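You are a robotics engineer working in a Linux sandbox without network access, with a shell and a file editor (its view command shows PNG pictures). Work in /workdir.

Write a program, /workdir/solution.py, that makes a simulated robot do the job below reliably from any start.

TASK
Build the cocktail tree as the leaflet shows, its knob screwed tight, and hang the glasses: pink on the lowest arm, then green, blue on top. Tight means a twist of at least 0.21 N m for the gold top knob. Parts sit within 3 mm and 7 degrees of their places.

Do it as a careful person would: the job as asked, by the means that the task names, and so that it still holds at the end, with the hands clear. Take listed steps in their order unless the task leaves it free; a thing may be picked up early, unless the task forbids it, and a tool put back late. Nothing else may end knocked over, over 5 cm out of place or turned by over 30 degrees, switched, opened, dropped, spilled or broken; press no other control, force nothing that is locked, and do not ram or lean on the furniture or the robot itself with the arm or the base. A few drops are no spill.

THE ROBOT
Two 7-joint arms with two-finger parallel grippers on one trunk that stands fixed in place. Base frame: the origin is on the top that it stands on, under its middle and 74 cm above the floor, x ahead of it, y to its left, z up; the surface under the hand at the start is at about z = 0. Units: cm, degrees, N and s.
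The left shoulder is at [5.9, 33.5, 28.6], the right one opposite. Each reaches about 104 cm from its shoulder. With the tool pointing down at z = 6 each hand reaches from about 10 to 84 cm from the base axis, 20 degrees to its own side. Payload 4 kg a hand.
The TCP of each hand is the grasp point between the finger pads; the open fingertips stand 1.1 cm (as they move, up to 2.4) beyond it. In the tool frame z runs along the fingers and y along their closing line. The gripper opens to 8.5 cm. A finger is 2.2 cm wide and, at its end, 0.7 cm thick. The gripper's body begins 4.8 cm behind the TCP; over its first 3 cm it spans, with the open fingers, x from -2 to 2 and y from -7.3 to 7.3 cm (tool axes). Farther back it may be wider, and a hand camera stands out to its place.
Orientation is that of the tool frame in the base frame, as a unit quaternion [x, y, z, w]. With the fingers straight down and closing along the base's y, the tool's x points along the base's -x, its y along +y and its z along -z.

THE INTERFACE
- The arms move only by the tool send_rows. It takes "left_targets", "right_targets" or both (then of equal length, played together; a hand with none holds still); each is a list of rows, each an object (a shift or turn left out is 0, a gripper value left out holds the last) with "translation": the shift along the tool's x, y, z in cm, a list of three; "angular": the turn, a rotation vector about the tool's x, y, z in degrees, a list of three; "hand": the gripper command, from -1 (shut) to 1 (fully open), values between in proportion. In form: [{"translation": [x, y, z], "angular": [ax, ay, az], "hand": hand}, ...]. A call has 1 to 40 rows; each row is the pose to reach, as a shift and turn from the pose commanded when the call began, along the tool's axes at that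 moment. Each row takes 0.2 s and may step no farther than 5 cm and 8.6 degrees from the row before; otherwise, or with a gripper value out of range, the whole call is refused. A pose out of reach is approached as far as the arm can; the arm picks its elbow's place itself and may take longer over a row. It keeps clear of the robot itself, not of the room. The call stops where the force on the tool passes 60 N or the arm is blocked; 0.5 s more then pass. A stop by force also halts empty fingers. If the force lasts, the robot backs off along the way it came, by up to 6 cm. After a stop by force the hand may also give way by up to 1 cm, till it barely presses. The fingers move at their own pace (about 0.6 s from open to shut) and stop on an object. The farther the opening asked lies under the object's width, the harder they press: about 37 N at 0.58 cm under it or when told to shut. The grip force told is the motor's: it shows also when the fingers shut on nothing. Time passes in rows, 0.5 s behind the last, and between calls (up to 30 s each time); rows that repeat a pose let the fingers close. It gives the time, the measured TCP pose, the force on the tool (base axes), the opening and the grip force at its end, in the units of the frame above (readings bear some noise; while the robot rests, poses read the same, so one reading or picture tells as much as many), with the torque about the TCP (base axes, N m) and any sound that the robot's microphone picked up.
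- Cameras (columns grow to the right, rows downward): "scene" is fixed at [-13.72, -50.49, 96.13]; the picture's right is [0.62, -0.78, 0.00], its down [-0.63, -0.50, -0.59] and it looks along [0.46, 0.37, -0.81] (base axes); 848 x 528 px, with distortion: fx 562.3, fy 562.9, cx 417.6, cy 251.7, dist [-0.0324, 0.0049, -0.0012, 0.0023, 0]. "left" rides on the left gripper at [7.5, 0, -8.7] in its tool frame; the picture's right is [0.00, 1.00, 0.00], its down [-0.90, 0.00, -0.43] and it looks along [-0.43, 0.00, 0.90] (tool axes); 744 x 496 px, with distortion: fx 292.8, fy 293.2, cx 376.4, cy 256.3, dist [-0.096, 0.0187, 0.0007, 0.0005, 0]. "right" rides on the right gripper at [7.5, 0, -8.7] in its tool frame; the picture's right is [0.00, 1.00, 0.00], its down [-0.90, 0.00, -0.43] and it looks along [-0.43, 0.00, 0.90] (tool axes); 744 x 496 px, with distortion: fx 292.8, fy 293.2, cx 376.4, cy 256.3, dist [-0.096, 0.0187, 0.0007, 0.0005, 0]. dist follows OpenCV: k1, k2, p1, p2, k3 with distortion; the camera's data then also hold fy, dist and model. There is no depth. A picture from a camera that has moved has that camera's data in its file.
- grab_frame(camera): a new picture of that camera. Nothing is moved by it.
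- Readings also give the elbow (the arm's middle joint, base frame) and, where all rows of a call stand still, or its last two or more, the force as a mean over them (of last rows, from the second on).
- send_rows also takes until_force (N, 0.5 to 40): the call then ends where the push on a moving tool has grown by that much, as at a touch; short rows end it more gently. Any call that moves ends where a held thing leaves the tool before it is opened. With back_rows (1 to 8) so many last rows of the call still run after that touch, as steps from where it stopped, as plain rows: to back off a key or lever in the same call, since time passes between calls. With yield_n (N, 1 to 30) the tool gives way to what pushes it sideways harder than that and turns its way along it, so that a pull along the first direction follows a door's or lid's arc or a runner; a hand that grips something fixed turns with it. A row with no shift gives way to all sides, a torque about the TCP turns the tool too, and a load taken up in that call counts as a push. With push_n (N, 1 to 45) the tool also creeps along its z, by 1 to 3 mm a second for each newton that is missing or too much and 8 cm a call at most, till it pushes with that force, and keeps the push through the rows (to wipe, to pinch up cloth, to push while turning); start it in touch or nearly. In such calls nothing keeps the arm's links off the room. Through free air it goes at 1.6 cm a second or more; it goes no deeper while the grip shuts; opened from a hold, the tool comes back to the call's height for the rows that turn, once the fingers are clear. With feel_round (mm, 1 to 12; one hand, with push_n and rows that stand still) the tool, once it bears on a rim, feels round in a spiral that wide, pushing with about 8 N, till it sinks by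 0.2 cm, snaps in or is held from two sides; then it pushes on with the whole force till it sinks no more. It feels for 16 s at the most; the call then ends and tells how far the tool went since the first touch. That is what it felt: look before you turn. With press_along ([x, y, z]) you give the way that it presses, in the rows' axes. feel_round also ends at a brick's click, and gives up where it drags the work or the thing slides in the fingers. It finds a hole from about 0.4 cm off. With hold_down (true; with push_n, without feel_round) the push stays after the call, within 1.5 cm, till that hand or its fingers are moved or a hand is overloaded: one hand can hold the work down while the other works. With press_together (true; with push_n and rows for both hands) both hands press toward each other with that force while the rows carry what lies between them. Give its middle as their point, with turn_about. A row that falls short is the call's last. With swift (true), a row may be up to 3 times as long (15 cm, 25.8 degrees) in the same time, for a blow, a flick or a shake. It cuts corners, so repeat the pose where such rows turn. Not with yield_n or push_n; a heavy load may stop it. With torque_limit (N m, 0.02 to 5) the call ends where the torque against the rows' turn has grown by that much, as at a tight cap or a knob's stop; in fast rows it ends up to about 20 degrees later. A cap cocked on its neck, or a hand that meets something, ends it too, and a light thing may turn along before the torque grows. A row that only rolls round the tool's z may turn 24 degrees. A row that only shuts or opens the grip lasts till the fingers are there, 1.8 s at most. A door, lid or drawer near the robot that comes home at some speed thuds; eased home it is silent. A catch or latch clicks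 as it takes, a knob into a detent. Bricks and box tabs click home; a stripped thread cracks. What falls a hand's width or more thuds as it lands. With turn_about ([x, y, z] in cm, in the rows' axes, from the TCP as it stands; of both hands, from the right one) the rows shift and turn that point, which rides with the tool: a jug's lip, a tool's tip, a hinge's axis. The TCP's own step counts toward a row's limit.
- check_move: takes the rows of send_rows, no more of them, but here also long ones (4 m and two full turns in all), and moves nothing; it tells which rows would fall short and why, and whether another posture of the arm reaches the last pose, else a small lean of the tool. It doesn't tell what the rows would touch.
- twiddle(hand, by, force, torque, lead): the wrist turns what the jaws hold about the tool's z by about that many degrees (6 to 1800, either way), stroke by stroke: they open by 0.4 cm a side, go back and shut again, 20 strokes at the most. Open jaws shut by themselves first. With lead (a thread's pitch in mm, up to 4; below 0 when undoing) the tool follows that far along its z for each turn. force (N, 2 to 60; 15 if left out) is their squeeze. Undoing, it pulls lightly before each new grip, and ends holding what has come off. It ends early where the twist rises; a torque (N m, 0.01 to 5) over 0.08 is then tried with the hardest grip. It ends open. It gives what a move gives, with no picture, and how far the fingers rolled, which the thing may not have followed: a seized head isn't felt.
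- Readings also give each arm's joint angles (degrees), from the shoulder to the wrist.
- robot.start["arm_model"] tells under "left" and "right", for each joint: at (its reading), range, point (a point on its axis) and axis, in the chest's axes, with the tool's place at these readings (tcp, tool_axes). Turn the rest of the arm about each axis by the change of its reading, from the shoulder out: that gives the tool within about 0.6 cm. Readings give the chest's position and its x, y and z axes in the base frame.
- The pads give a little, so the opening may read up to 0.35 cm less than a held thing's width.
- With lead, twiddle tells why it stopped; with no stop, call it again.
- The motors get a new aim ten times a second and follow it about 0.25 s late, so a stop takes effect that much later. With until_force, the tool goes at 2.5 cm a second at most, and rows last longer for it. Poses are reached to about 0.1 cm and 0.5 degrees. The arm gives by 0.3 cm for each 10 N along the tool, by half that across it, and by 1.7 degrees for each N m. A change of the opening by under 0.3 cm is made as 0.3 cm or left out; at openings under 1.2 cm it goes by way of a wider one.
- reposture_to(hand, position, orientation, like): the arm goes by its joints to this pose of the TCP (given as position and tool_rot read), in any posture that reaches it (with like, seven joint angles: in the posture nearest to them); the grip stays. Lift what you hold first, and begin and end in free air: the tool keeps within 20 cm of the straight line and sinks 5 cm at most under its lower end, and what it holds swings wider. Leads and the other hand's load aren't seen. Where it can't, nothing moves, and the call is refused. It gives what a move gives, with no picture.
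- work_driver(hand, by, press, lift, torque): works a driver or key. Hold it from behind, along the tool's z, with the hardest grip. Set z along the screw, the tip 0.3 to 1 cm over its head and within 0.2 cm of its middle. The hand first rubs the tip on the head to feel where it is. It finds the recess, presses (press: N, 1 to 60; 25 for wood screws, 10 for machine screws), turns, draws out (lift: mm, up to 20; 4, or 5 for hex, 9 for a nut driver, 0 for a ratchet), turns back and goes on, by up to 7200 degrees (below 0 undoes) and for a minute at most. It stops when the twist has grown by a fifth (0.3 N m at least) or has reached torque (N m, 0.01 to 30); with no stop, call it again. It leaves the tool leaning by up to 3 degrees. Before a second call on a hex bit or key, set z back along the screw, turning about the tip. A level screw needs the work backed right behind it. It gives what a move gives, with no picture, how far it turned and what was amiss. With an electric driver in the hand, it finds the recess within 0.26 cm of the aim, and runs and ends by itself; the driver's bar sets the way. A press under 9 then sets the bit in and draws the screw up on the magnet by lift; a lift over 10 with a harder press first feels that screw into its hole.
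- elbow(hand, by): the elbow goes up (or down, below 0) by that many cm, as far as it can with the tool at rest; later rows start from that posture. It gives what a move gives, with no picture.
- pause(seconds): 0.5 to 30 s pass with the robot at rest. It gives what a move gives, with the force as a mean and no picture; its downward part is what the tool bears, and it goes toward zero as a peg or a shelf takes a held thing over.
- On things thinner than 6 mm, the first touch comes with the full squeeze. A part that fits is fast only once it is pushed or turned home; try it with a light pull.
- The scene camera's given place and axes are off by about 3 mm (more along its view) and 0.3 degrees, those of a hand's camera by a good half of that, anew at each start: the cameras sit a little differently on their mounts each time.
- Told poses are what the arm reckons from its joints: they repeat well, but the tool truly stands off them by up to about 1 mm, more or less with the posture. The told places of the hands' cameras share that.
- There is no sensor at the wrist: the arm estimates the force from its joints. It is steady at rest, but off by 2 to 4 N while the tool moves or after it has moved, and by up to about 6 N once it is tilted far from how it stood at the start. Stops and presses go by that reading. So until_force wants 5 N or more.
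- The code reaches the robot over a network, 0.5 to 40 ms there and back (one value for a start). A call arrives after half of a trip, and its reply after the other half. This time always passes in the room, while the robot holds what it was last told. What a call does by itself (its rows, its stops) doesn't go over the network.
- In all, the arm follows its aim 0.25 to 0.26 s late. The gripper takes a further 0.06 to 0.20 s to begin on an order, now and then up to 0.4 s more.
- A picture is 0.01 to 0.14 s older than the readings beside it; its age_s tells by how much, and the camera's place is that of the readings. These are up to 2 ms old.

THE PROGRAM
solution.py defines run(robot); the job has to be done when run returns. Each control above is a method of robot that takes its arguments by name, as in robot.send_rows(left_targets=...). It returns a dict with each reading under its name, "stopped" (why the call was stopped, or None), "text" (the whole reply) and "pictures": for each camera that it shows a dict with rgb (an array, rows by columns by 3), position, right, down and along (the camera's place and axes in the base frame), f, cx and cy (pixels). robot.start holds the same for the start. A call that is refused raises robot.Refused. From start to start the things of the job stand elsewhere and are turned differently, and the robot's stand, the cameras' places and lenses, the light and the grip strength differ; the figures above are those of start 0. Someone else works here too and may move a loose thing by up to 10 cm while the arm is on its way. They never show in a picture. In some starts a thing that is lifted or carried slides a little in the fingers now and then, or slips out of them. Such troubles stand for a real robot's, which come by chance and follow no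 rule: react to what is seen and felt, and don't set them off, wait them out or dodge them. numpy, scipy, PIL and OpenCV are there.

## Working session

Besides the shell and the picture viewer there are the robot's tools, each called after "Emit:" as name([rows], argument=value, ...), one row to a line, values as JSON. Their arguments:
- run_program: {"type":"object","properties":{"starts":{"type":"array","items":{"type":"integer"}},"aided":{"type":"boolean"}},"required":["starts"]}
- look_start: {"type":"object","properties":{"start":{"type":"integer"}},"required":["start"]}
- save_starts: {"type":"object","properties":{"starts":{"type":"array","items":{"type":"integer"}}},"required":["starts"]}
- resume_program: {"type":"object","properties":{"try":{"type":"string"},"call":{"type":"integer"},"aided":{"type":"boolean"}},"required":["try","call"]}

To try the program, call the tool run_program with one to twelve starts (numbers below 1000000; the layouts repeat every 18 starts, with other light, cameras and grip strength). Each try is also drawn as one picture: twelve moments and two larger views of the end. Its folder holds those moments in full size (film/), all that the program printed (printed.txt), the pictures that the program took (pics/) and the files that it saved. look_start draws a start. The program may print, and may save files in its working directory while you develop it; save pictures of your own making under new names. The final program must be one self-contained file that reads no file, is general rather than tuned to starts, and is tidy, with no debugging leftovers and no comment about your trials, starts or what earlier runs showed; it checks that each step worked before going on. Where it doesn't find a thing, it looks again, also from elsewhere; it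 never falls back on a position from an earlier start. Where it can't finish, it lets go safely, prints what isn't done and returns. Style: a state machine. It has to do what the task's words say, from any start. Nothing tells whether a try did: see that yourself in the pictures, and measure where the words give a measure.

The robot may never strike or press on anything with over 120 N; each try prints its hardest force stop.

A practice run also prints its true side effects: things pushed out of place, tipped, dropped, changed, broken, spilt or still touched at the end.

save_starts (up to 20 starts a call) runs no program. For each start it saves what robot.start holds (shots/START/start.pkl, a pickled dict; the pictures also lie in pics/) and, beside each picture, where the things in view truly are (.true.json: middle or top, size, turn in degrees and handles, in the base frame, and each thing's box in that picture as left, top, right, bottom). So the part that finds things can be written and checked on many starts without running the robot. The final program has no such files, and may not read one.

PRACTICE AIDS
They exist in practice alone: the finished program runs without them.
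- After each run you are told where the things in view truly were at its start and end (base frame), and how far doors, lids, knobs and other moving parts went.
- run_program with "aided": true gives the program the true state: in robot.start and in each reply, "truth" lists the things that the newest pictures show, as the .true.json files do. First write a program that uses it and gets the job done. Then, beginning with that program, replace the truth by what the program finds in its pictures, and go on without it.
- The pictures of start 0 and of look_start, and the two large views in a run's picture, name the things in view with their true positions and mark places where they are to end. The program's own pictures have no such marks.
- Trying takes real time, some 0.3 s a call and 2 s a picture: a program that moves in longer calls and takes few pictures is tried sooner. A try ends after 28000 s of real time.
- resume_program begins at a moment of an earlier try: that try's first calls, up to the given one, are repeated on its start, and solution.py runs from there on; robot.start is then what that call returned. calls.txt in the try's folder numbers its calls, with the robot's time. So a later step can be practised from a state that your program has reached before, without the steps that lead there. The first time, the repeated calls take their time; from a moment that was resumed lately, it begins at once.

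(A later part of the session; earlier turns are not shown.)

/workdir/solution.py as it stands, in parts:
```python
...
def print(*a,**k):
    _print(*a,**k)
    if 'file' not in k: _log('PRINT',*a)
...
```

```bash
cd /workdir && cat src/50_find.py dev/hook.py dev/build.sh dev/lg.sh; ls dev runs
```

```text
# ---------------------------------------------------------------- finding things

CLUTTER_HEIGHT = 9.0


class Mosaic:
    """What some views show, laid on level planes over the table."""
    CELL = 0.5
    XS, YS = np.arange(-6, 78, CELL), np.arange(-130, 130, CELL)
    PRINT, LIGHT, SEEN = len(TINTS) + np.arange(3)      # the channels that follow the tints

    def __init__(self, views, others=tinted([])):
        self.layers, self.sources = {}, []
        for view in views:
            light = np.log(view.brightness + 0.1)
            detail = np.clip(np.abs(light - cv2.GaussianBlur(light, (0, 0), 3)) / 0.08 - 0.4, 0, 1)
            images = [looks / np.float32(255) for looks in view.looks] + [detail, light, np.ones_like(light)]
            self.sources.append((view, view.depths(others), images))

    def layer(self, height):
        """Each channel's sum over the views that see a cell."""
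        if height not in self.layers:
            cells = np.stack(np.broadcast_arrays(self.XS[:, None], self.YS, height), -1).astype(np.float32)
            total = 0
            for view, depths, images in self.sources:
                pixels = view.project(cells)
                seen = view.shows(pixels) & (np.linalg.norm(cells - view.origin, axis=-1) < depths[view.index(pixels)])
                total = total + np.array([view.sample(image, pixels) for image in images]) * seen
            self.layers[height] = total
        return self.layers[height]

    def mean(self, channel, points):
        """For a set of points moved to each cell: the mean of a channel there, and how many views see them."""
        steps, heights = np.round(points[:, :2] / self.CELL).astype(int), np.round(points[:, 2]).astype(int)
        reach, sums = np.abs(steps).max(0), 0
        for height in np.unique(heights):
            kernel = np.zeros(2 * reach + 1, np.float32)
            np.add.at(kernel, tuple((steps[heights == height] + reach).T), 1 / len(points))
            sums = sums + np.array([cv2.filter2D(plane, -1, kernel, borderType=cv2.BORDER_CONSTANT)
                                    for plane in self.layer(height)[[channel, self.SEEN]]])
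        return sums[0] / np.maximum(sums[1], 0.01), sums[1]

    def peaks(self, channel, patterns, count, apart, weights):
        """The best matches (score, pose) of patterns: each a pose, points where the channel is high, and where low."""
        best, which = np.zeros(weights.shape), np.zeros(weights.shape, int)
        for k, (pose, inside, outside) in enumerate(patterns):
            (high, seen), (low, seen_outside) = self.mean(channel, inside), self.mean(channel, outside)
            seen = np.maximum(np.minimum(seen, seen_outside), 0)
            scores = weights * (high - low) * seen / (seen + 0.3)
            which[scores > best] = k
            best = np.maximum(best, scores)
        found = []
        for _ in range(count):
            i, j = np.unravel_index(best.argmax(), best.shape)
            found.append((best[i, j], shifted(patterns[which[i, j]][0], (self.XS[i], self.YS[j], 0))))
            best[self.distances(self.XS[i], self.YS[j]) < apart] = 0
        return found

    @classmethod
    def distances(cls, x, y):
        return np.hypot(cls.XS[:, None] - x, cls.YS - y)

    def crease(self, axis, start, end, along):
        """The place of the darkest straight line between start and end on an axis; start if none is plain."""
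        light, seen = np.moveaxis(self.layer(0)[[self.LIGHT, self.SEEN]], 1 + axis, 1)[..., along]
        light = np.where(seen > 0, light / np.maximum(seen, 1), np.nan)
        dips = np.minimum(light[:-10], light[10:]) - light[5:-5]
        places = (self.XS, self.YS)[axis][5:-5]
        darkness = np.nan_to_num(np.clip(dips, -0.15, 0.15)).mean(1) * ((places >= start) & (places <= end))
        return places[darkness.argmax()] if darkness.max() > 0.03 else start


def leaflet_border(inset):
    """Points along the front edge and the sides of a leaflet's sloping face, so far inside them."""
    front = [(inset, y, 0) for y in np.arange(-20, 20.1, 1.5)]
    sides = [(z * LEAFLET_SLOPE + x, side * (LEAFLET_WIDTH / 2 - inset), z)
             for z in range(1, 26, 4) for side in (-1, 1) for x in (-0.25, 0.25)]
    return np.array(front + sides)


def leaflet_face(spacing=4):
    return np.array([(z * LEAFLET_SLOPE, y, z) for z in range(1, 26, 4) for y in np.arange(-18, 18.1, spacing)])


def find_room(views):
    """The leaflets, by their print and bright border, and the walls, by the creases at their feet."""
    mosaic = Mosaic(views)
    turns = [upright((0, 0, 0), yaw) for yaw in np.arange(-7.5, 8, 1.5)]
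    patterns = [(pose, carry(pose, leaflet_border(0.6)), carry(pose, leaflet_border(-1.0))) for pose in turns]
    weights = mosaic.mean(mosaic.PRINT, leaflet_face(1))[0] * (mosaic.XS[:, None] > 35)
    sightings = [entry for entry in mosaic.peaks(mosaic.LIGHT, patterns, 3, LEAFLET_WIDTH, weights) if entry[0] > 0.11]
    # The two leaflets stand in a row along the back wall.
    leaflets = [pose for _, pose in sightings if abs(pose[0, 3] - sightings[0][1][0, 3]) < 5][:2]
    if len(leaflets) < 2:
        return None
    rear = max(pose[0, 3] for pose in leaflets) + LEAFLET_DEPTH
    right, left = sorted(pose[1, 3] for pose in leaflets)
    back = mosaic.crease(0, rear - 1.5, rear + 6, (mosaic.YS > right + 24) & (mosaic.YS < left - 24))
    side = mosaic.crease(1, left + 24, left + 50, (mosaic.XS > 12) & (mosaic.XS < 48))
    return Room(back, side, leaflets)


def resting_poses(kind, fallen):
    """How a kind of part can rest on the table, about its middle."""
    if kind == "arm":
        return [upright((0, 0, 0), yaw) for yaw in range(0, 180, 6)]
    poses = [np.eye(4)]
    if fallen and kind != "base":
        height, lean = SHAPES[kind].lying
        lying = make_pose((0, 0, height), (0, lean, 0)) @ make_pose((0, 0, -SHAPES[kind].height / 2))
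        poses += [upright((0, 0, 0), yaw) @ lying for yaw in range(0, 180 if kind == "spacer" else 360, 20)]
    return poses


def pattern(kind, pose):
    """A resting pose with points on the part, and points around it."""
    mesh = MESHES[kind]
    own = mesh.tints == mesh.tints[0]
    areas = np.cumsum(np.linalg.norm(mesh.normals[own], axis=1))
    inside = carry(pose, mesh.middles[own][np.searchsorted(areas, np.linspace(0, areas[-1], 300, endpoint=False))])
    steps = np.arange(-14, 14.1, Mosaic.CELL)
    around = np.stack(np.broadcast_arrays(steps[:, None], steps, inside[:, 2].mean()), -1).reshape(-1, 3)
    gaps = np.linalg.norm(around[:, None, :2] - inside[:, :2], axis=-1).min(1)
    return pose, inside, around[(gaps > 1.5) & (gaps < 2.3)]


OUTLINES = {"base": 75, "arm": 85, "spacer": 12, "knob": 12, **dict.fromkeys(COLOURS, 21)}  # cm, seen whole


class Scout:
    """Keeps the bench's things where the pictures show them."""

    def __init__(self, bench):
        self.bench = bench
        self.hunches = []       # missing things as they may lie
        self.looked_at = []     # the spots that a search has had a close look at
        self.log = []
        self.coverage = None    # how many views of the last search saw each cell

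    def cover(self, *without):
        """Tinted balls over the leaflets and all known things."""
        bench = self.bench
        balls = [tinted([(*point, 2.8) for point in carry(pose, leaflet_face() + (3, 0, 0))]) for pose in bench.room.leaflets]
        return np.vstack(balls + [thing.cover() for thing in bench.things() if thing not in without])

    def locate(self, thing, views, search=1.0, rise=0.0):
        """Where a thing that rests on the table lies exactly, and for each view the share borne out and the share seen."""
        mesh, others = MESHES[thing.kind], self.cover(thing)
        turn = 10 if thing.kind == "arm" or lean_of(thing.pose) > 30 else 0
        pose = fit(mesh, thing.pose, views, (1, 1, rise, 0, 0, turn), others, search)
        shares, lengths = np.array([agreement(mesh, pose, view, others) for view in views]).T
        return pose, shares, np.minimum(lengths / OUTLINES[thing.kind], 1)

    def check(self, view):
        """Forgets the loose parts that are no longer where they were; tells whether all are."""
        gone = []
        for thing in self.bench.loose:
            ray = thing.middle() - view.origin
            if view.shows(view.project(thing.middle()), 20) and -ray[2] > 0.35 * np.linalg.norm(ray):
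                pose, (share,), (seen,) = self.locate(thing, [view], 0.7)
                aside = np.linalg.norm(np.cross(pose[:3, 3] - thing.pose[:3, 3], unit(ray)))
                if seen > 0.6 and (share < 0.4 or aside > 0.7 + 2 * view.doubt):
                    gone.append(thing)
        self.bench.loose = [thing for thing in self.bench.loose if thing not in gone]
        return not gone

    def base_is_there(self, view):
        """Whether a view from above shows the base where it was; if not, it counts as missing."""
        bench = self.bench
        pose, (share,), (seen,) = self.locate(bench.base, [view])
        bench.base_found = share > 0.5 or seen < 0.2
        return bench.base_found

    def follow(self, anchor, view, held):
        """Sets the base or an arm right by a close view past a held part; False if it is not there."""
        bench = self.bench
        mesh, parts = (bench.tree_mesh(), bench.tree()) if anchor is bench.base else (MESHES["arm"], [anchor])
        others = np.vstack([self.cover(*parts), held.cover()])
        pose = fit(mesh, anchor.pose, [view], (0.15, 0.15, 0.1, 0, 0, 2), others, 0.6)
        share, length = agreement(mesh, pose, view, others)
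        if length > 12 and share > 0.45:
            bench.shift(anchor, upright((*pose[:2, 3], anchor.pose[2, 3]), yaw_of(anchor.pose if anchor is bench.base else pose)))
        return length <= 12 or share > 0.45

    def in_place(self, step, views):
        """Whether the views show a part in its place on the tree; None if they show too little of it."""
        mesh, others = MESHES[step.kind], self.cover(step)
        pose = fit(mesh, step.pose, views, (0.15, 0.15, 0.15, 2, 2, 2), others, 0.5)
        shares, lengths = np.array([agreement(mesh, pose, view, others) for view in views]).T
        if lengths.sum() < 0.25 * OUTLINES[step.kind]:
            return None
        shift, turn = apart(pose, step.pose)
        return shares @ lengths > 0.45 * lengths.sum() and shift < 0.9 and turn < 10

    def in_hand(self, kind, tool, hold, view):
        """The pose in the tool frame at which a view shows a held part, the share borne out, and the cm seen."""
        mesh, others = MESHES[kind], self.cover()
        pose = fit(mesh, tool @ hold, [view], (0.8, 0.06, 0.8, 1, 10, 1), others, 1.0, tool[:3, :3])
        return np.linalg.inv(tool) @ pose, *agreement(mesh, pose, view, others)

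    def misalignment(self, view):
        """The shift of a picture, in pixels, that best lays the known things' outlines on it."""
        outlines = [visible_outline(MESHES[thing.kind], thing.pose, view, self.cover(thing))[1:] for thing in self.bench.things()]
        pixels, normals, tints = map(np.concatenate, zip(*outlines))
        shifts = np.mgrid[-14:15, -14:15].reshape(2, -1).T
        return max(shifts, key=lambda shift: sharpness(view, pixels + shift, normals, tints)) if len(pixels) else shifts[0] * 0

    def measure_tree(self, wide, close):
        """Sets the base's place from two views of the tree, and its turn from the one close above the post."""
        bench, others = self.bench, self.cover(*self.bench.tree())
        mesh, post = bench.tree_mesh(), Mesh(SURFACES["base"][1:])
        pose = fit(MESHES["base"], bench.base.pose, [wide, close], (1, 1, 0, 0, 0, 0), self.cover(bench.base), 0.8)
        if any(part.kind == "arm" for part in bench.fitted):
            turned = [pose @ upright((0, 0, 0), yaw) for yaw in range(0, 180, 3)]
            pose = max(turned, key=lambda pose: agreement(mesh, pose, wide, others)[0])
            pose = fit(mesh, pose, [wide, close], (0.3, 0.3, 0, 0, 0, 3), others, 0.6)
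        if len(bench.fitted) < 6:
            centred = fit(post, pose, [close], (0.3, 0.3, 0, 0, 0, 0), search=0.3)
            turns = range(-30, 30, 4) if len(bench.fitted) < 2 else (0,)
            turned = [centred @ upright((0, 0, 0), yaw) for yaw in turns]
            best = max(turned, key=lambda pose: sharpness(close, *visible_outline(post, pose, close, others)[1:]))
            pose = upright(pose[:3, 3], yaw_of(fit(post, best, [close], (0.3, 0.3, 0.3, 0, 0, 10), search=0.2)))
        bench.shift(bench.base, pose)
        return agreement(bench.tree_mesh(), pose, wide, others)[0] > 0.5

    def search(self, views, fallen):
        """Looks for the missing things. One counts as found once two views show it."""
        bench, self.hunches = self.bench, []
        for kinds in (("base", "arm"), (*COLOURS, "knob", "spacer")):
            if not any(bench.missing(kind) for kind in kinds):
                continue
            mosaic = Mosaic(views, self.cover())
            self.coverage = mosaic.layer(2)[mosaic.SEEN]
            for kind in filter(bench.missing, kinds):
                patterns = [pattern(kind, pose) for pose in resting_poses(kind, fallen)]
                peaks = mosaic.peaks(MESHES[kind].tints[0], patterns, bench.missing(kind) + 4, 3.5, self.free_cells())
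                sightings = []
                for score, pose in peaks:
                    if score > 0.28:
                        pose, shares, seen = self.locate(Thing(kind, pose), views)
                        sightings.append((seen @ (shares - 0.5), seen @ (shares > 0.65), Thing(kind, pose), score))
                for evidence, sights, thing, score in sorted(sightings, key=lambda entry: -entry[0]):
                    self.log.append((kind, thing.middle(), score, evidence, sights, bench.missing(kind)))
                    if not bench.missing(kind) or any(thing.overlaps(known) for known in bench.things()):
                        continue
                    if score > 0.42 and sights > 1.3 and evidence > 0.27 * sights:
                        bench.add(thing)
                    elif evidence > 0.05:
                        self.hunches.append(thing)
        self.hunches = [thing for thing in self.hunches if bench.missing(thing.kind)]

    def next_lookout(self):
        """The spot to look at next: a hunch, or else where the views so far have shown least."""
        spots = [thing.middle() for thing in self.hunches]
        unseen = ndimage.gaussian_filter(self.free_cells() / (1 + self.coverage) ** 2, 10)
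        unseen *= Mosaic.YS > min(pose[1, 3] for pose in self.bench.room.leaflets) + 12
        for k in np.argsort(-unseen[::8, ::8], axis=None):
            i, j = np.unravel_index(k, unseen[::8, ::8].shape)
            spots.append(np.array([Mosaic.XS[8 * i], Mosaic.YS[8 * j], 2]))
        spot = next(spot for spot in spots if all(np.linalg.norm(spot - done) > 9 for done in self.looked_at[-15:]))
        self.looked_at.append(spot)
        return spot

    def free_cells(self):
        """Where the middle of a thing can be: on the table, and not in the leaflets or the robot."""
        room, xs, ys = self.bench.room, Mosaic.XS[:, None], Mosaic.YS
        free = (xs > 0) & (xs < room.back - 0.5) & (ys < room.side - 0.5) & (ys > room.side - 150)
        for pose in room.leaflets:
            ahead, aside = ((xs - pose[0, 3]) * pose[0, k] + (ys - pose[1, 3]) * pose[1, k] for k in (0, 1))
            free &= (ahead < -0.5) | (np.abs(aside) > LEAFLET_WIDTH / 2)
        for x, y, _, _, radius, bottom, _, _ in MAST_SOLIDS + self.bench.body.columns():
            free &= (Mosaic.distances(x, y) > radius + 1) | (bottom > 0)
        return free

    def find_clutter(self, views):
        """Covers with solids whatever else stands out from the table."""
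        mosaic = Mosaic(views, self.cover())
        layer = mosaic.layer(1)
        odd = layer[:mosaic.LIGHT].max(0) > 0.55 * layer[mosaic.SEEN] + 0.05
        odd &= ndimage.binary_erosion(self.free_cells(), iterations=6) & (mosaic.XS[:, None] > 12)
        odd &= mosaic.XS[:, None] < self.bench.room.back - LEAFLET_DEPTH
        for x, y, _, radius, _ in np.vstack([thing.cover() for thing in self.bench.things()]):
            odd &= mosaic.distances(x, y) > radius + 5
        blocks = odd.reshape(len(mosaic.XS) // 8, 8, -1, 8).mean((1, 3)) > 0.15
        spots = [(mosaic.XS[8 * i + 4], mosaic.YS[8 * j + 4]) for i, j in np.argwhere(blocks)]
        self.bench.room.clutter = [(x, y, x, y, 3.0, 0, CLUTTER_HEIGHT, 0.5) for x, y in spots]

# ======== development hooks
import pickle, functools, time as _time
np.set_printoptions(precision=2, suppress=True, linewidth=220)
_KIND={'tree base':'base','short black spacer':'spacer','gold tree arm':'arm','gold top knob':'knob','pink tasting glass':'pink','green tasting glass':'green','blue tasting glass':'blue'}
_LOG=open('log.txt','w'); _J=[None]; _N=[0]; _T=[None]; _STATE=['']
def _log(*a):
    t=_J[0].body.reading['time_s'] if _J[0] else 0
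    print(f'{t:6.1f}',*a,file=_LOG,flush=True)
_print=print
def print(*a,**k):
    _print(*a,**k)
    if 'file' not in k: _log('PRINT',*a)
def _near(kind,p):
    c=[t for t in _T[0] or [] if _KIND.get(t['name'])==kind]
    if not c: return ''
    t=min(c,key=lambda t:np.linalg.norm(np.array(t['centre'])-p)); return f"err {p-np.array(t['centre'])} yaw {t['yaw']} tilt {t['tilt']}"
def _wrap(cls,name,after=None,before=None):
    f=getattr(cls,name)
    @functools.wraps(f)
    def g(self,*a,**k):
        if before: before(self,*a,**k)
        r=f(self,*a,**k)
        if after: after(self,r,*a,**k)
        return r
    setattr(cls,name,g)
def _enter(n):
    def f(j,*a): _J[0]=j; _STATE[0]=n; _log('==',n,j.step.kind if j.step else '',j.hand,f'cpu {_time.process_time():.0f}')
    return f
for _n in [n for n in 'survey search measure_tree choose approach grip carry align insert release screw set_down recover inspect give_up unstick'.split() if hasattr(Job,n)]: _wrap(Job,_n,before=_enter(_n))
_KNOWN=('time_s','left','right','chest','head pan')
def _called(b,r,control,hand,target,args):
    d=b.reading; _N[0]+=1; extra=[l for l in d['text'].split('\n') if l and not l.startswith(_KNOWN)]
    if r or extra or 'until_force' in args or control=='twiddle' or 'hand' in str(args.get(hand+'_targets','')):
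        _log(f' #{_N[0]}',control,hand,np.array(d[hand+'_position']),'left',(b.tool(hand)[:3,3]-target[:3,3]) if target is not None else '','F',d[hand+'_force'],'gap',d[hand+'_finger_gap'],extra or r or '')
    if control=='reposture_to':
        e=np.abs(b.joints(hand)-args['like'])
        if e.max()>17 and not r: _log('  posture off',e)
_wrap(Body,'call',_called)
def _look(self,camera):
    r=self.body.robot.grab_frame(camera=camera); _N[0]+=1; _T[0]=r.get('truth'); j=_J[0]; p=dict(r['pictures'][camera]); b=j.bench
    v=self.view(camera,p); p['rgb']=cv2.imencode('.png',p['rgb'])[1]
    pickle.dump(dict(pic=p,truth=r.get('truth'),reading={k:x for k,x in self.body.reading.items() if k not in('pictures','truth')},cam=camera,
        things=[(t.kind,t.pose) for t in b.things()],held=b.held,hold=j.hold,mount=self.mount,shift=self.scene_shift,room=b.room and (b.room.back,b.room.side,b.room.leaflets,b.room.clutter)),open(f'w{_N[0]:03d}_{_STATE[0]}_{camera}.pkl','wb'))
    return v
Eyes.look=_look
_wrap(Scout,'search',lambda s,r,*a,**k:(_log('  missing',[x for x in ('base',*KIT) if s.bench.missing(x)],'hunches',[(t.kind,t.middle()) for t in s.hunches],'| seen',[f'{l[0]}{l[1]} s{l[2]:.2f} e{l[3]:.2f} n{l[4]:.1f}' for l in s.log if l[5] and l[3]>0] if len(s.log)<16 else ''),s.log.clear()))
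_wrap(Scout,'next_lookout',lambda s,r:_log('  lookout',r))
_wrap(Scout,'check',lambda s,r,v:r or _log('  CHECK failed; missing',[x for x in KIT if s.bench.missing(x)]))
_wrap(Scout,'measure_tree',lambda s,r,*a:_log('  tree',r,s.bench.base.pose[:3,3],f'{yaw_of(s.bench.base.pose):.1f}',_near('base',s.bench.base.pose[:3,3]+(0,0,10.35))))
_wrap(Scout,'locate',lambda s,r,t,v,search=1,rise=0:rise and _log(f'  #{_N[0]} locate',t.kind,r[0][:3,3],f'yaw {yaw_of(r[0]):.1f} moved {apart(r[0],t.pose)[0]:.2f}',r[1],r[2],_near(t.kind,Thing(t.kind,r[0]).middle())))
def _err(kind,P):
    p=Thing(kind,P).middle(); c=[np.array(t['centre']) for t in _T[0] or [] if _KIND.get(t['name'])==kind]
    return p-min(c,key=lambda t:np.linalg.norm(t-p)) if c else None
def _inhand(s,r,kind,tool,hold,v):
    j=_J[0]; P=r[0] if _STATE[0]=='grip' else r[0]@j.grip_sight[0]; d=turn_of(P@np.linalg.inv(hold))
    _log(f'  #{_N[0]} in_hand',P[:3,3]-hold[:3,3],d,f'share {r[1]:.2f} len {r[2]:.1f}',_near(kind,Thing(kind,tool@hold).middle()),'raw',_err(kind,tool@r[0]))
_wrap(Scout,'in_hand',_inhand)
_P=[None]
_wrap(Scout,'follow',lambda s,r,a,*x:_log('  follow',r,a.kind,a.pose[:3,3]-_P[0][:3,3],f'{yaw_of(a.pose)-yaw_of(_P[0]):.1f} yaw {yaw_of(a.pose):.1f}',_near(a.kind,a.middle()+(0,0,9.15*(a.kind=='base')))),lambda s,a,*x:_P.__setitem__(0,a.pose))
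_wrap(Scout,'in_place',lambda s,r,st,v:_log(f'  #{_N[0]} in_place',st.kind,r,_near(st.kind,st.middle())))
_wrap(Job,'go',lambda j,w,*a,**k:_log(f'  #{_N[0]} at',w.hand,w.waypoints[0][:3,3],f'tilt {(180-lean_of(w.waypoints[0]))*np.sign(w.waypoints[0][2,0]):.0f} cost {w.cost:.1f}'))
#!/bin/bash
cd /workdir; cat src/[1-6]*.py "$@" > solution.py; python3 -m pyflakes solution.py 2>/dev/null | head; python3 -c "import ast;ast.parse(open('solution.py').read())"; wc -l solution.py
#!/bin/bash
# lg.sh run before after [n-th PRINT]
f=$(ls -d /workdir/runs/$1* | tail -1)/log.txt; n=$(grep -n "PRINT" $f | sed -n ${4:-1}p | cut -d: -f1)
sed -n $((n>$2?n-$2:1)),$((n+$3))p $f | sed "s/; the commanded pose.*//; s/the force on the tool changed by as much as was asked/TOUCH/" | cut -c1-230
dev:
base0.py
build.sh
data.py
dbg1.py
diag.py
exp1.py
hook.py
ins.py
k0.py
lg.sh
lib.py
mont.py
plantest.py
rect.py
run2.py
run3.py
show.py
t1.py
t10.py
t11.py
t12.py
t13.py
t14.py
t2.py
t3.py
t4.py
t5.py
t6.py
t7.py
t8.py
t9.py
truth.py
u1.py
u10.py
u11.py
u2.py
u3.py
u4.py
u5.py
u6.py
u7.py
u8.py
u9.py
wdata.py

runs:
002_start0
003_start0
004_start0
005_start0
006_start0
007_start0
008_start0
009_start0
010_start0
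011_start18
011_start19
011_start20
011_start21
011_start22
011_start23
012_start24
012_start25
012_start26
012_start27
012_start28
012_start29
012_start30
012_start31
012_start32
012_start33
012_start34
012_start35
013_start0
013_start1
013_start2
014_start1
014_start10
014_start11
014_start3
014_start4
014_start5
014_start6
014_start7
014_start8
014_start9
```

```bash
cd /workdir && echo ---3; dev/lg.sh 014_start3 14 26 | cut -c1-260; echo ---10; dev/lg.sh 014_start10 22 22 | cut -c1-220
```

```text
---3
 302.4  #213 send_rows right [24.35 -3.12 21.18] left [-0.01 -0.01 -0.  ] F [0.3, -0.6, 1.4] gap 3.4 
 305.0   #217 in_place arm True err [-0.03 -0.02  0.  ] yaw 94.0 tilt 0
 305.0 == choose arm right cpu 41
 305.0 == approach knob right cpu 41
 308.1  #219 send_rows right [24.38 -3.14 28.07] left [ 0.02 -0.03 -0.01] F [0.5, 0.1, -0.2] gap 5.4 
 312.0   #220 at right [ 41.38 -36.56  14.9 ] tilt 0 cost 1.4
 312.0   #221 locate knob [ 41.44 -36.69  -0.  ] yaw 0.0 moved 0.15 [1.] [1.] err [-0.06 -0.19 -0.05] yaw 80.0 tilt 0
 314.0   #224 locate knob [ 41.46 -36.68   0.04] yaw 0.0 moved 0.05 [1. 1.] [0.97 0.97] err [-0.04 -0.18 -0.01] yaw 80.0 tilt 0
 314.0 == grip knob right cpu 43
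 316.1  #225 send_rows right [ 41.46 -36.69   3.93] left [-0.   -0.01 -0.01] F [1.6, 0.6, 2.2] gap 5.4 
 317.7  #226 send_rows right [ 41.48 -36.7    3.97] left [ 0.02 -0.02  0.03] F [2.1, 0.1, 2.7] gap 3.11 
 317.7   #227 in_hand [0.06 0.07 0.1 ] [ 0.21  2.43 -0.24] share 0.76 len 7.1 err [-0.03 -0.11  0.02] yaw 80.0 tilt 0 raw [-0.01 -0.19 -0.08]
 317.7 == carry knob right cpu 43
 320.1  #230 send_rows right [ 41.44 -36.65  11.42] left [-0.02  0.03 -3.52] F [0.7, 0.1, 0.1] gap 0.0 ['stopped in row 1 (right hand): the held thing left the tool
 320.1 PRINT Setback: the right hand was stopped: stopped in row 1 (right hand): the held thing left the tool
 320.1 == recover knob right cpu 43
 321.7  #231 send_rows right [ 41.44 -36.66  11.44] left [ 0.   -0.01  0.02] F [0.5, -0.2, 0.2] gap 5.37 
 322.6 == search knob right cpu 43
 322.6   missing [] hunches [] | seen ['knob[ 34.42 -35.2    2.15] s0.73 e0.85 n1.7']
 322.6 == measure_tree knob right cpu 44
 325.5  #235 send_rows right [ 41.46 -36.66  14.92] left [-0.    0.02 -0.02] F [0.6, 0.8, 0.5] gap 8.51 
 328.4   #236 at right [ 24.67 -15.32  35.2 ] tilt 0 cost 1.1
 330.1   tree True [24.69 -7.89  0.  ] -26.3 err [-0.01 -0.09  0.05] yaw 94.0 tilt 0
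 330.1 == choose knob right cpu 45
 333.6 == approach knob right cpu 45
 333.6 PRINT Setback: no knob is in sight and within reach.
 333.6 == recover knob right cpu 45
 333.6 == search knob right cpu 45
 333.6   missing [] hunches [] | seen []
 333.6 == measure_tree knob right cpu 45
 335.2   #246 at right [ 24.69 -15.39  35.2 ] tilt 0 cost 0.8
 336.9   tree True [24.71 -7.86  0.  ] -26.3 err [ 0.01 -0.06  0.05] yaw 94.0 tilt 0
 336.9 == choose knob right cpu 46
 340.4 == approach knob right cpu 46
 340.4 PRINT Setback: no knob is in sight and within reach.
 340.4 == recover knob right cpu 47
 340.4 == search knob right cpu 47
 340.4   missing [] hunches [] | seen []
 340.4 == measure_tree knob right cpu 47
 342.1   #256 at right [ 24.71 -15.36  35.2 ] tilt 0 cost 0.8
 343.7   tree True [24.7  -7.87  0.  ] -26.4 err [ 0.   -0.07  0.05] yaw 94.0 tilt 0
---10
  28.2   #11 at left [ 25.07 -16.75  30.2 ] tilt 0 cost 0.7
  29.9   tree True [ 17.64 -16.78   0.  ] -12.1 err [0.14 0.02 0.05] yaw -12.0 tilt 0
  29.9 == choose  left cpu 23
  47.4 == approach spacer left cpu 23
  56.2  #20 send_rows right [ 46.71 -32.87  92.23] left [ 0.02 -0.01  0.02] F [-0.8, -0.2, -0.4] gap 4.61 
  62.1   #22 at right [ 35.39 -25.7   14.65] tilt -45 cost 1.7
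  62.1   #23 locate spacer [ 35.69 -26.73  -0.04] yaw 0.0 moved 0.22 [0.9] [1.] err [ 0.09 -0.23 -0.09] yaw -128.0 tilt 0
  64.2   #26 locate spacer [ 35.67 -26.71  -0.01] yaw 0.0 moved 0.04 [0.9  0.96] [1. 1.] err [ 0.07 -0.21 -0.06] yaw -128.0 tilt 0
  64.2 == grip spacer right cpu 24
  66.3  #27 send_rows right [ 35.42 -25.88   3.61] left [-0.03  0.01 -0.03] F [-0.5, 2.7, -0.5] gap 4.61 
  67.8  #28 send_rows right [ 35.42 -25.88   3.61] left [-0.03  0.01 -0.03] F [-0.5, 2.8, -0.5] gap 2.48 
  67.8   #29 in_hand [-0.09 -0.01 -0.  ] [-1.34  0.34  0.88] share 0.97 len 8.0 err [ 0.04 -0.2  -0.09] yaw -128.0 tilt 0 raw [-0.01 -0.3  -0.02]
  67.8 == carry spacer right cpu 24
  70.7   #33 in_hand [-0.03  0.01  0.07] [ 0.23 -0.21 -0.43] share 1.00 len 8.4 err [ 0.08 -0.2  -0.04] yaw -128.0 tilt 0 raw [ 0.07 -0.34  0.  ]
  77.2   #36 at right [ 18.49 -16.74  28.85] tilt -45 cost 2.2
  77.2 == align spacer right cpu 25
  77.2   #37 in_hand [ 0.02  0.14 -0.02] [ 1.61  0.06 -0.96] share 0.74 len 8.0 err [-0.24 -0.01 -0.05] yaw 132.0 tilt 0 raw [-0.29 -0.15  0.02]
  77.2   follow True base [-0.24 -0.11  0.  ] 0.0 yaw -12.1 err [-0.1  -0.1   0.05] yaw -12.0 tilt 0
  78.3   #39 in_hand [ 0.24  0.3  -0.24] [ 1.79  0.11 -1.61] share 0.67 len 9.4 err [-0.22  0.05 -0.07] yaw 132.0 tilt 0 raw [ 0.06 -0.26 -0.  ]
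  78.3   follow True base [0.09 0.04 0.  ] 0.0 yaw -12.1 err [-0.01 -0.06  0.05] yaw -12.0 tilt 0
  79.1 == insert spacer right cpu 25
  82.8  #41 send_rows right [ 18.09 -16.51  21.67] left [ 0.11 -0.13  0.04] F [2.2, -0.1, 0.9] gap 2.45 ["stopped in row 13 (right hand): TOUCH
  82.8 PRINT Setback: the spacer does not go down to its seat.
  82.8 == recover spacer right cpu 25
  85.2 == set_down spacer right cpu 25
  87.8   #45 at right [25.68  1.84 14.63] tilt -45 cost 5.4
  91.1  #47 send_rows right [25.72  1.78  3.68] left [ 0.04 -0.06  0.05] F [-0.1, 0.6, 2.2] gap 2.45 
  92.5  #48 send_rows right [25.72  1.78  3.67] left [ 0.04 -0.06  0.04] F [-0.2, 0.2, 1.2] gap 4.64 
  95.1 == search spacer right cpu 25
  95.1   missing [] hunches [] | seen []
  95.1 == measure_tree spacer right cpu 25
 105.9   #57 at left [ 21.24 -10.36  30.2 ] tilt 0 cost 1.0
 107.6   tree True [ 17.52 -16.62   0.  ] -12.1 err [0.02 0.18 0.05] yaw -12.0 tilt 0
 107.6 == choose spacer left cpu 39
 124.6 == approach spacer left cpu 39
 127.3  #65 send_rows left [ 21.24 -10.31  30.17] left [ 0.    0.05 -0.03] F [-0.3, 0.5, 0.6] gap 4.64 
 130.1   #66 at left [25.27  1.01 14.65] tilt -45 cost 1.8
 130.1   #67 locate spacer [25.11  2.38 -0.1 ] yaw -150.0 moved 0.57 [0.99] [1.] err [-0.09  0.28 -0.15] yaw 85.0 tilt 0
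 132.1   #70 locate spacer [25.13  2.28  0.06] yaw -150.0 moved 0.19 [0.99 0.98] [1. 1.] err [-0.07  0.18  0.01] yaw 85.0 tilt 0
 132.1 == grip spacer left cpu 40
 134.1  #71 send_rows left [25.32  1.52  3.71] left [-0.03  0.06  0.01] F [-0.7, 0.8, -0.4] gap 4.64 
 137.2  #74 send_rows left [25.29  1.41  3.71] left [-0.   -0.01  0.03] F [-1.6, 0.6, 2.1] gap 2.45 
 137.2   #75 in_hand [-0.01  0.08  0.07] [ 0.73  0.24 -0.25] share 0.95 len 8.4 err [-0.03  0.13  0.01] yaw 85.0 tilt 0 raw [-0.16  0.16 -0.03]
 137.2 == carry spacer left cpu 41
 140.1   #79 in_hand [-0.02 -0.01  0.05] [-0.5  -0.22 -0.37] share 1.00 len 8.6 err [-0.07  0.16  0.05] yaw 85.0 tilt 0 raw [-0.18  0.24 -0.01]
```

```bash
cd /workdir && for s in 1 5 7 9 11 6; do echo "--- $s"; grep PRINT runs/014_start$s/log.txt | cut -c1-140 | uniq -f1 -c | head -12; done; cat dev/wdata.py
```

```text
--- 1
      2   93.5 PRINT Setback: the spacer does not go down to its seat.
      1  863.8 PRINT The tree is built, its knob is tight and the glasses hang.
--- 5
      1   92.4 PRINT Setback: the fingers did not shut on the arm.
      3  746.1 PRINT Setback: the blue does not go down to its seat.
      1  877.5 PRINT A part is no longer where it was.
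      2  898.7 PRINT Setback: the blue does not go down to its seat.
      1  969.8 PRINT A part is no longer where it was.
      1  992.7 PRINT Setback: the blue does not go down to its seat.
      1 1048.7 PRINT The tree is built, its knob is tight and the glasses hang.
--- 7
      1  199.4 PRINT Setback: the left hand was stopped: stopped in row 2 (left hand): the held thing left the tool; the commanded pose is now the m
      1  362.0 PRINT Setback: the knob does not go down to its seat.
      1  402.0 PRINT Setback: the fingers did not shut on the knob.
      2  448.8 PRINT Setback: the knob does not go down to its seat.
      1  915.1 PRINT Setback: the green does not go down to its seat.
      1 1041.6 PRINT The tree is built, its knob is tight and the glasses hang.
--- 9
      1  152.6 PRINT Setback: the spacer does not go down to its seat.
      1  322.4 PRINT Setback: the knob does not go down to its seat.
      1 1708.8 PRINT The tree is built, its knob is tight and the glasses hang.
--- 11
      1  106.4 PRINT Setback: the right hand was stopped: stopped in row 2 (right hand): the held thing left the tool; the commanded pose is now the
      1  142.6 PRINT Setback: the fingers did not shut on the arm.
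      2  361.1 PRINT Setback: the knob does not go down to its seat.
     27  500.1 PRINT Setback: no arm has a way to get there.
      1  500.1 PRINT Not done: ['knob', 'pink', 'pink', 'green', 'green', 'blue', 'blue']
--- 6
      1   84.8 PRINT Setback: the spacer does not go down to its seat.
      1  191.3 PRINT Setback: the arm does not go down to its seat.
      1  269.1 PRINT Setback: the spacer does not go down to its seat.
      2  396.8 PRINT A part is no longer where it was.
     28  610.1 PRINT Setback: the knob does not come tight.
      1 1588.2 PRINT Not done: ['pink', 'pink', 'green', 'green', 'blue', 'blue']
from lib import *
def wfiles(run,pat='*'): return sorted(glob.glob(f'/workdir/runs/{run}/w*_{pat}.pkl'),key=lambda f:(os.path.dirname(f),int(os.path.basename(f)[1:].split('_')[0])))
def num(f): return int(os.path.basename(f)[1:].split('_')[0])
def state(f): return '_'.join(os.path.basename(f).split('_')[1:-1])
def tag(f): return f.split('/')[-2].replace('_start','/')+'#'+str(num(f))
_rigs={}
def rig_of(f):
    s=int(os.path.dirname(f).split('start')[1])
    if s not in _rigs:
        p=f'/workdir/shots/{s}/start.pkl'
        st=load(p if os.path.exists(p) else rundir(18+s%18)+'/start.pkl'); r=Fake(); r.start=st; b=Body(r); _rigs[s]=(b,Eyes(b))
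    return _rigs[s]
def wview(f,d=None):
    d=d or load(f); b,e=rig_of(f); b.reading=d['reading']; e.mount=d['mount']; e.scene_shift=d['shift']
    p=dict(d['pic']); p['rgb']=cv2.imdecode(p['rgb'],cv2.IMREAD_COLOR)
    bench=Bench(b); 
    if d['room']: bench.room=Room(*d['room'])
    for k,P in d['things']:
        if k=='base': bench.base=Thing(k,P); bench.base_found=True
        elif bench.base_found and P[2,3]>1.9 and np.linalg.norm(P[:2,3]-bench.base.pose[:2,3])<10: bench.fitted.append(Thing(k,P,bench.base))
        else: bench.loose.append(Thing(k,P))
    return e.view(d['cam'],p),Scout(bench),d
def true_near(d,kind,p):
    c=[t for t in d['truth'] or [] if KIND.get(t['name'])==kind]
    return min(c,key=lambda t:np.linalg.norm(np.array(t['centre'])-p)) if c else None
def episodes(run):
    ep=[]
    for f in wfiles(run):
        if state(f) not in('grip','carry','align'): continue
        if state(f)=='grip' and ep: yield ep; ep=[]
        ep.append(f)
    if ep: yield ep
```

```bash
cd /workdir && f=runs/014_start10/log.txt; n=$(grep -n "no blue" $f | head -1 | cut -d: -f1); sed -n $((n-32)),$((n+2))p $f | cut -c1-240; echo; echo --- 9; grep "==" runs/014_start9/log.txt | awk '{print $3,$4}' | uniq -c | awk '{printf "%s %s %s; ",$1,$2,$3}' | cut -c1-3000
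```

```text
 808.0 == carry blue right cpu 76
 810.9   #453 in_hand [ 0.75  0.09 -1.24] [-1.74 13.4   0.6 ] share 0.99 len 21.6 err [ 0.1  -0.13  0.05] yaw -160.0 tilt 1 raw [ 0.13 -0.21 -0.05]
 816.9   #455 at right [ 20.46 -25.25  31.69] tilt -43 cost 1.9
 816.9 == align blue right cpu 76
 816.9   #456 in_hand [ 0.03  0.1  -0.05] [ 0.41 -0.01 -1.21] share 0.97 len 20.5 err [ 0.38 -0.35  0.61] yaw 35.0 tilt 14 raw [-0.22  0.01  0.07]
 816.9   follow True arm [-0.14  0.06  0.  ] -0.7 yaw 107.6 err [-0.12  0.04  0.  ] yaw -72.0 tilt 0
 818.2   #458 in_hand [-0.28  0.17  0.12] [ 0.04 -4.   -0.16] share 0.91 len 18.2 err [ 0.47 -0.42  0.37] yaw 34.0 tilt 16 raw [-0.24  0.03 -0.04]
 818.2   follow True arm [0. 0. 0.] 0.0 yaw 107.6 err [-0.12  0.04  0.  ] yaw -72.0 tilt 0
 819.8 == insert blue right cpu 76
 821.6  #461 send_rows right [ 20.24 -25.03  23.91] left [-0.   -0.03  1.28] F [-0.1, -0.1, -0.1] gap 5.59 ["stopped in row 7 (right hand): the force on the tool changed by as much as was asked; the commanded pose now lies on the row's line
 821.6 PRINT Setback: the blue does not go down to its seat.
 821.6 == recover blue right cpu 76
 824.2 == set_down blue right cpu 76
 826.6   #465 at right [ 40.23 -16.2   16.93] tilt -39 cost 5.3
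 829.9  #467 send_rows right [ 40.25 -16.16   5.89] left [ 0.02  0.04 -0.04] F [-0.3, 0.7, -0.6] gap 5.59 
 831.4  #468 send_rows right [ 40.24 -16.16   5.89] left [ 0.01  0.04 -0.04] F [-0.3, 0.8, 0.0] gap 7.96 
 834.4 == search blue right cpu 76
 834.4   missing [] hunches [] | seen []
 834.4 == measure_tree blue right cpu 76
 842.3  #476 send_rows left [47.26 17.86 90.  ] left [ 0.02 -0.01 -0.  ] F [2.1, 1.6, 2.1] gap 8.52 
 847.2   #477 at left [ 23.88 -12.89  35.2 ] tilt 0 cost 1.3
 848.8   tree True [ 17.55 -16.54  -0.  ] -11.7 err [0.05 0.26 0.05] yaw -12.0 tilt 0
 848.8 == choose blue left cpu 77
 852.4   CHECK failed; missing ['blue']
 852.4 == search blue left cpu 77
 852.4   missing ['blue'] hunches [('blue', array([ 35.88, -10.8 ,   2.5 ])), ('blue', array([36.03, -7.87,  2.5 ]))] | seen ['blue[ 35.88 -10.8    2.5 ] s0.39 e0.42 n0.8', 'blue[36.03 -7.87  2.5 ] s0.35 e0.27 n0.8']
 852.4   lookout [ 35.88 -10.8    2.5 ]
 855.8   #486 at left [39.63 -4.31 30.8 ] tilt 0 cost 0.7
 855.8 == search blue left cpu 79
 855.8   missing [] hunches [] | seen ['blue[ 35.99 -10.62   2.5 ] s0.58 e0.87 n1.8']
 855.8 == choose blue left cpu 80
 855.8 == approach blue left cpu 80
 855.8 PRINT Setback: no blue is in sight and within reach.
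 855.8 == recover blue left cpu 81
 855.8 == search blue left cpu 81

--- 9
1 survey left; 1 search left; 1 measure_tree left; 1 choose left; 1 approach spacer; 1 grip spacer; 1 carry spacer; 1 align spacer; 1 insert spacer; 1 release spacer; 1 choose spacer; 1 approach arm; 1 grip arm; 1 carry arm; 1 align arm; 1 insert arm; 1 release arm; 1 choose arm; 1 approach spacer; 1 grip spacer; 1 carry spacer; 1 align spacer; 1 insert spacer; 1 recover spacer; 1 set_down spacer; 1 search spacer; 1 measure_tree spacer; 1 choose spacer; 1 approach spacer; 1 grip spacer; 1 carry spacer; 1 align spacer; 1 insert spacer; 1 release spacer; 1 choose spacer; 1 approach arm; 1 grip arm; 1 carry arm; 1 align arm; 1 insert arm; 1 release arm; 1 choose arm; 1 approach spacer; 1 grip spacer; 1 carry spacer; 1 align spacer; 1 insert spacer; 1 release spacer; 1 choose spacer; 1 approach arm; 1 grip arm; 1 carry arm; 1 align arm; 1 insert arm; 1 release arm; 1 choose arm; 1 approach knob; 1 grip knob; 1 carry knob; 1 align knob; 1 insert knob; 1 recover knob; 1 set_down knob; 1 search knob; 1 measure_tree knob; 1 choose knob; 1 approach knob; 1 grip knob; 1 carry knob; 1 align knob; 1 carry knob; 1 align knob; 1 carry knob; 1 align knob; 1 carry knob; 1 align knob; 1 carry knob; 1 align knob; 1 carry knob; 1 align knob; 1 carry knob; 1 align knob; 1 carry knob; 1 align knob; 1 carry knob; 1 align knob; 1 carry knob; 1 align knob; 1 carry knob; 1 align knob; 1 carry knob; 1 align knob; 1 carry knob; 1 align knob; 1 carry knob; 1 align knob; 1 carry knob; 1 align knob; 1 carry knob; 1 align knob; 1 carry knob; 1 align knob; 1 carry knob; 1 align knob; 1 carry knob; 1 align knob; 1 carry knob; 1 align knob; 1 carry knob; 1 align knob; 1 carry knob; 1 align knob; 1 carry knob; 1 align knob; 1 carry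 knob; 1 align knob; 1 carry knob; 1 align knob; 1 carry knob; 1 align knob; 1 carry knob; 1 align knob; 1 carry knob; 1 align knob; 1 carry knob; 1 align knob; 1 carry knob; 1 align knob; 1 carry knob; 1 align knob; 1 carry knob; 1 align knob; 1 carry knob; 1 align knob; 1 carry knob; 1 align knob; 1 carry knob; 1 align knob; 1 carry knob; 1 align knob; 1 carry knob; 1 align knob; 1 carry knob; 1 align knob; 1 carry knob; 1 align knob; 1 carry knob; 1 align knob; 1 carry knob; 1 align knob; 1 carry knob; 1 align knob; 1 carry knob; 1 align knob; 1 carry knob; 1 align knob; 1 carry knob; 1 align knob; 1 carry knob; 1 align knob; 1 carry knob; 1 align knob; 1 carry knob; 1 align knob; 1 carry knob; 1 align knob; 1 carry knob; 1 align knob; 1 carry knob; 1 align knob; 1 carry knob; 1 align knob; 1 carry knob; 1 align knob; 1 carry knob; 1 align knob; 1 carry knob; 1 align knob; 1 carry knob; 1 align knob; 1 carry knob; 1 align knob; 1 carry knob; 1 align knob; 1 carry knob; 1 align knob; 1 carry knob; 1 align knob; 1 carry knob; 1 align knob; 1 carry knob; 1 align knob; 1 carry knob; 1 align knob; 1 carry knob; 1 align knob; 1 carry knob; 1 align knob; 1 carry knob; 1 align knob; 1 carry knob; 1 align knob; 1 carry knob; 1 align knob; 1 carry knob; 1 align
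```

```bash
cd /workdir && echo --- 5; dev/lg.sh 014_start5 9 12 1; echo --- 11;  dev/lg.sh 014_start11 18 3 2; echo --- 7; dev/lg.sh 014_start7 9 2 3
```

```text
--- 5
  81.2 == choose spacer left cpu 24
  81.2 == approach arm left cpu 24
  83.6  #44 send_rows left [29.79 31.4  28.64] left [-0.04  0.   -0.02] F [0.7, -0.5, 0.7] gap 3.4 
  86.9   #45 at left [40.87 56.09 13.88] tilt -20 cost 1.8
  86.9   #46 locate arm [40.03 60.66 -0.04] yaw 99.6 moved 0.10 [1.] [0.83] err [ 0.03 -0.04 -0.04] yaw -80.0 tilt 0
  88.8   #49 locate arm [40.05 60.75  0.07] yaw 99.5 moved 0.14 [1.   0.87] [0.82 0.65] err [ 0.05 -0.55  0.07] yaw -80.0 tilt 0
  88.8 == grip arm left cpu 25
  90.8  #50 send_rows left [40.79 56.05  2.94] left [-0.03 -0.05 -0.01] F [0.7, -0.8, 1.0] gap 3.4 
  92.4  #51 send_rows left [40.79 56.04  2.93] left [-0.03 -0.06 -0.02] F [0.9, -0.5, 0.8] gap 0.0 
  92.4 PRINT Setback: the fingers did not shut on the arm.
  92.4 == recover arm left cpu 25
  93.9  #52 send_rows left [40.79 56.04  2.93] left [-0.03 -0.06 -0.02] F [1.0, -0.5, 0.9] gap 3.4 
  96.6 == search arm left cpu 25
  96.6   missing [] hunches [] | seen ['arm[39.81 69.24  0.6 ] s0.74 e0.71 n1.4']
  96.6 == measure_tree arm left cpu 27
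 110.1   #61 at right [29.61 24.36 30.2 ] tilt 0 cost 1.0
 111.7   tree True [29.53 31.79  0.  ] -14.1 err [-0.07 -0.01  0.05] yaw -14.0 tilt 0
 111.7 == choose arm right cpu 27
 114.7 == approach arm right cpu 28
 125.6   #72 at left [28.31 68.06 13.88] tilt -20 cost 1.9
 125.6   #73 locate arm [29.12 63.21 -0.1 ] yaw 100.9 moved 0.25 [1.] [0.82] err [-0.08 -0.09 -0.1 ] yaw 101.0 tilt 0
 127.6   #76 locate arm [29.12 63.23 -0.06] yaw 100.9 moved 0.04 [1.   0.95] [0.82 0.66] err [-0.08 -0.07 -0.06] yaw 101.0 tilt 0
--- 11
 108.8   missing ['arm'] hunches [('arm', array([30.83,  7.71,  0.6 ])), ('arm', array([24.2 , -4.89,  0.6 ]))] | seen ['arm[30.83  7.71  0.6 ] s0.68 e0.58 n1.2', 'arm[11.42 12.87  0.6 ] s0.63 e0.13 n0.3', 'arm[24.2  -4.89  0.6 ] 
 108.8   lookout [30.83  7.71  0.6 ]
 112.3  #68 send_rows right [30.44 12.35 13.94] left [ 0.03 -0.01 -0.01] F [0.4, -1.0, 0.0] gap 8.51 
 114.5   #69 at right [30.83  0.21 28.9 ] tilt 0 cost 0.7
 114.5 == search arm right cpu 31
 114.5   missing [] hunches [] | seen ['arm[30.81  7.74  0.6 ] s0.73 e1.07 n2.2']
 114.5 == measure_tree arm right cpu 33
 123.5   #73 at left [ 35.31 -16.84  30.2 ] tilt 0 cost 0.9
 125.0   tree True [ 35.6  -24.24   0.  ] -10.3 err [0.2  0.06 0.05] yaw 50.0 tilt 0
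 125.0 == choose arm left cpu 33
 128.1 == approach arm left cpu 33
 133.2  #82 send_rows right [ 46.66 -32.88  92.14] left [-0.01 -0.01 -0.03] F [-2.1, -1.4, -3.6] gap 3.4 
 137.1   #84 at right [30.38 12.44 13.88] tilt -20 cost 1.8
 137.1   #85 locate arm [30.87  7.73  0.07] yaw 95.3 moved 0.09 [1.] [0.82] err [-0.03 -0.17  0.07] yaw -85.0 tilt 0
 139.0   #88 locate arm [30.87  7.71  0.21] yaw 95.3 moved 0.14 [1.   0.76] [0.83 0.64] err [-0.13  0.91  0.21] yaw -85.0 tilt 0
 139.0 == grip arm right cpu 35
 141.1  #89 send_rows right [30.43 12.39  3.06] left [-0.   -0.02 -0.03] F [-0.2, -0.9, 0.4] gap 3.4 
 142.6  #90 send_rows right [30.45 12.49  3.22] left [0.02 0.08 0.13] F [-0.2, -0.6, 4.0] gap 0.0 
 142.6 PRINT Setback: the fingers did not shut on the arm.
 142.6 == recover arm right cpu 35
 144.5  #91 send_rows right [30.44 12.49  3.22] left [0.01 0.08 0.13] F [-0.5, -1.2, 0.0] gap 3.4 
 147.2 == search arm right cpu 35
--- 7
 385.2 == choose knob right cpu 41
 388.8 == approach knob right cpu 41
 392.1  #279 send_rows right [19.85 16.14 35.15] left [ 0.01  0.04 -0.05] F [-0.6, -0.6, -0.4] gap 5.39 
 394.7   #280 at right [22.26 -3.51 14.83] tilt -20 cost 1.3
 394.7   #281 locate knob [22.02 -3.97  0.13] yaw 30.1 moved 0.22 [1.] [1.] err [0.02 0.03 0.08] yaw 5.0 tilt 0
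 396.8   #284 locate knob [22.05 -3.97  0.15] yaw 30.1 moved 0.03 [1. 1.] [1. 1.] err [0.05 0.03 0.1 ] yaw 5.0 tilt 0
 396.8 == grip knob right cpu 43
 398.9  #285 send_rows right [22.32 -3.67  3.87] left [-0.02  0.01 -0.11] F [-0.7, 0.1, 0.6] gap 5.39 
 402.0  #288 send_rows right [22.3  -3.61  3.94] left [-0.02 -0.   -0.07] F [-0.8, 0.2, -0.6] gap 0.0 
 402.0 PRINT Setback: the fingers did not shut on the knob.
 402.0 == recover knob right cpu 43
 403.6  #289 send_rows right [22.3  -3.61  3.94] left [-0.02 -0.   -0.07] F [-0.8, 0.2, -0.6] gap 5.43 
```

```bash
cd /workdir && sed -n 36,44p runs/014_start10/calls.txt | cut -c1-200; cat > dev/x1.py <<'EOF'
import numpy as np
from scipy.spatial.transform import Rotation
np.set_printoptions(precision=2, suppress=True, linewidth=200)
H='right'; NAME='short black spacer'; HALF=2.25
OFFS=[(0,0),(0.4,0),(0,0.4),(-0.7,0),(0.5,-0.5)]
def run(robot):
    S={'r':robot.start}
    def P(): return np.array(S['r'][H+'_position'])
    R=Rotation.from_quat(robot.start[H+'_tool_rot']).as_matrix()
    def send(rows,**k):
        S['r']=robot.send_rows(**{H+'_targets':rows},**k); return S['r']
    def to(p,pace=2.0,**k):
        d=np.array(p)-P(); n=int(np.ceil(max(np.linalg.norm(d)/pace,1)))
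        return send([{'translation':(R.T@d*i/n).tolist()} for i in range(1,n+1)],**k)
    def truth():
        T=robot.grab_frame(camera=H)['truth']
        b=[t for t in T if t['name']=='tree base'][0]
        s=max([t for t in T if t['name']==NAME],key=lambda t:t['centre'][2])
        return np.array(b['centre']),np.array(s['centre']),s['tilt'],b['tilt']
    def extra(r): return [l for l in r['text'].split('\n') if l and not l.startswith(('time_s','left','right','chest','head pan'))]
    b,s,_,_=truth(); home=P()+[b[0]-s[0],b[1]-s[1],21.7+HALF-s[2]]
    for o in OFFS:
        to(P()*[1,1,0]+home*[0,0,1]); to(home+[*o,0]); to(home+[*o,0])
        b,s,st,bt=truth(); print('OFF',o,'true',(s-b)[:2],'base',b)
        r=to(P()-[0,0,3.6],pace=0.25,until_force=8); b,s,st,bt=truth()
        print(' stop',bool(r['stopped']),'bottom',round(s[2]-HALF,2),'F',r[H+'_force'],'T',r[H+'_wrist_torque'],(s-b)[:2],st,bt)
        if r['stopped']:
            t=r['time_s']
            r=send([{}]*2,push_n=8,feel_round=9,press_along=(R.T@[0,0,-1]).tolist()); b,s,st,bt=truth()
            print(' feel',round(r['time_s']-t,1),'s bottom',round(s[2]-HALF,2),'F',r[H+'_force'],(s-b)[:2],st,bt,'base',b,extra(r))
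EOF
cp solution.py dev/solution_ctx4.py; cp dev/x1.py solution.py
```

```text
36 77.2 s reposture_to
37 77.2 s grab_frame
38 78.3 s send_rows
39 78.3 s grab_frame
40 79.1 s send_rows
41 82.8 s send_rows
42 83.7 s send_rows
43 84.5 s send_rows
44 85.2 s send_rows
```

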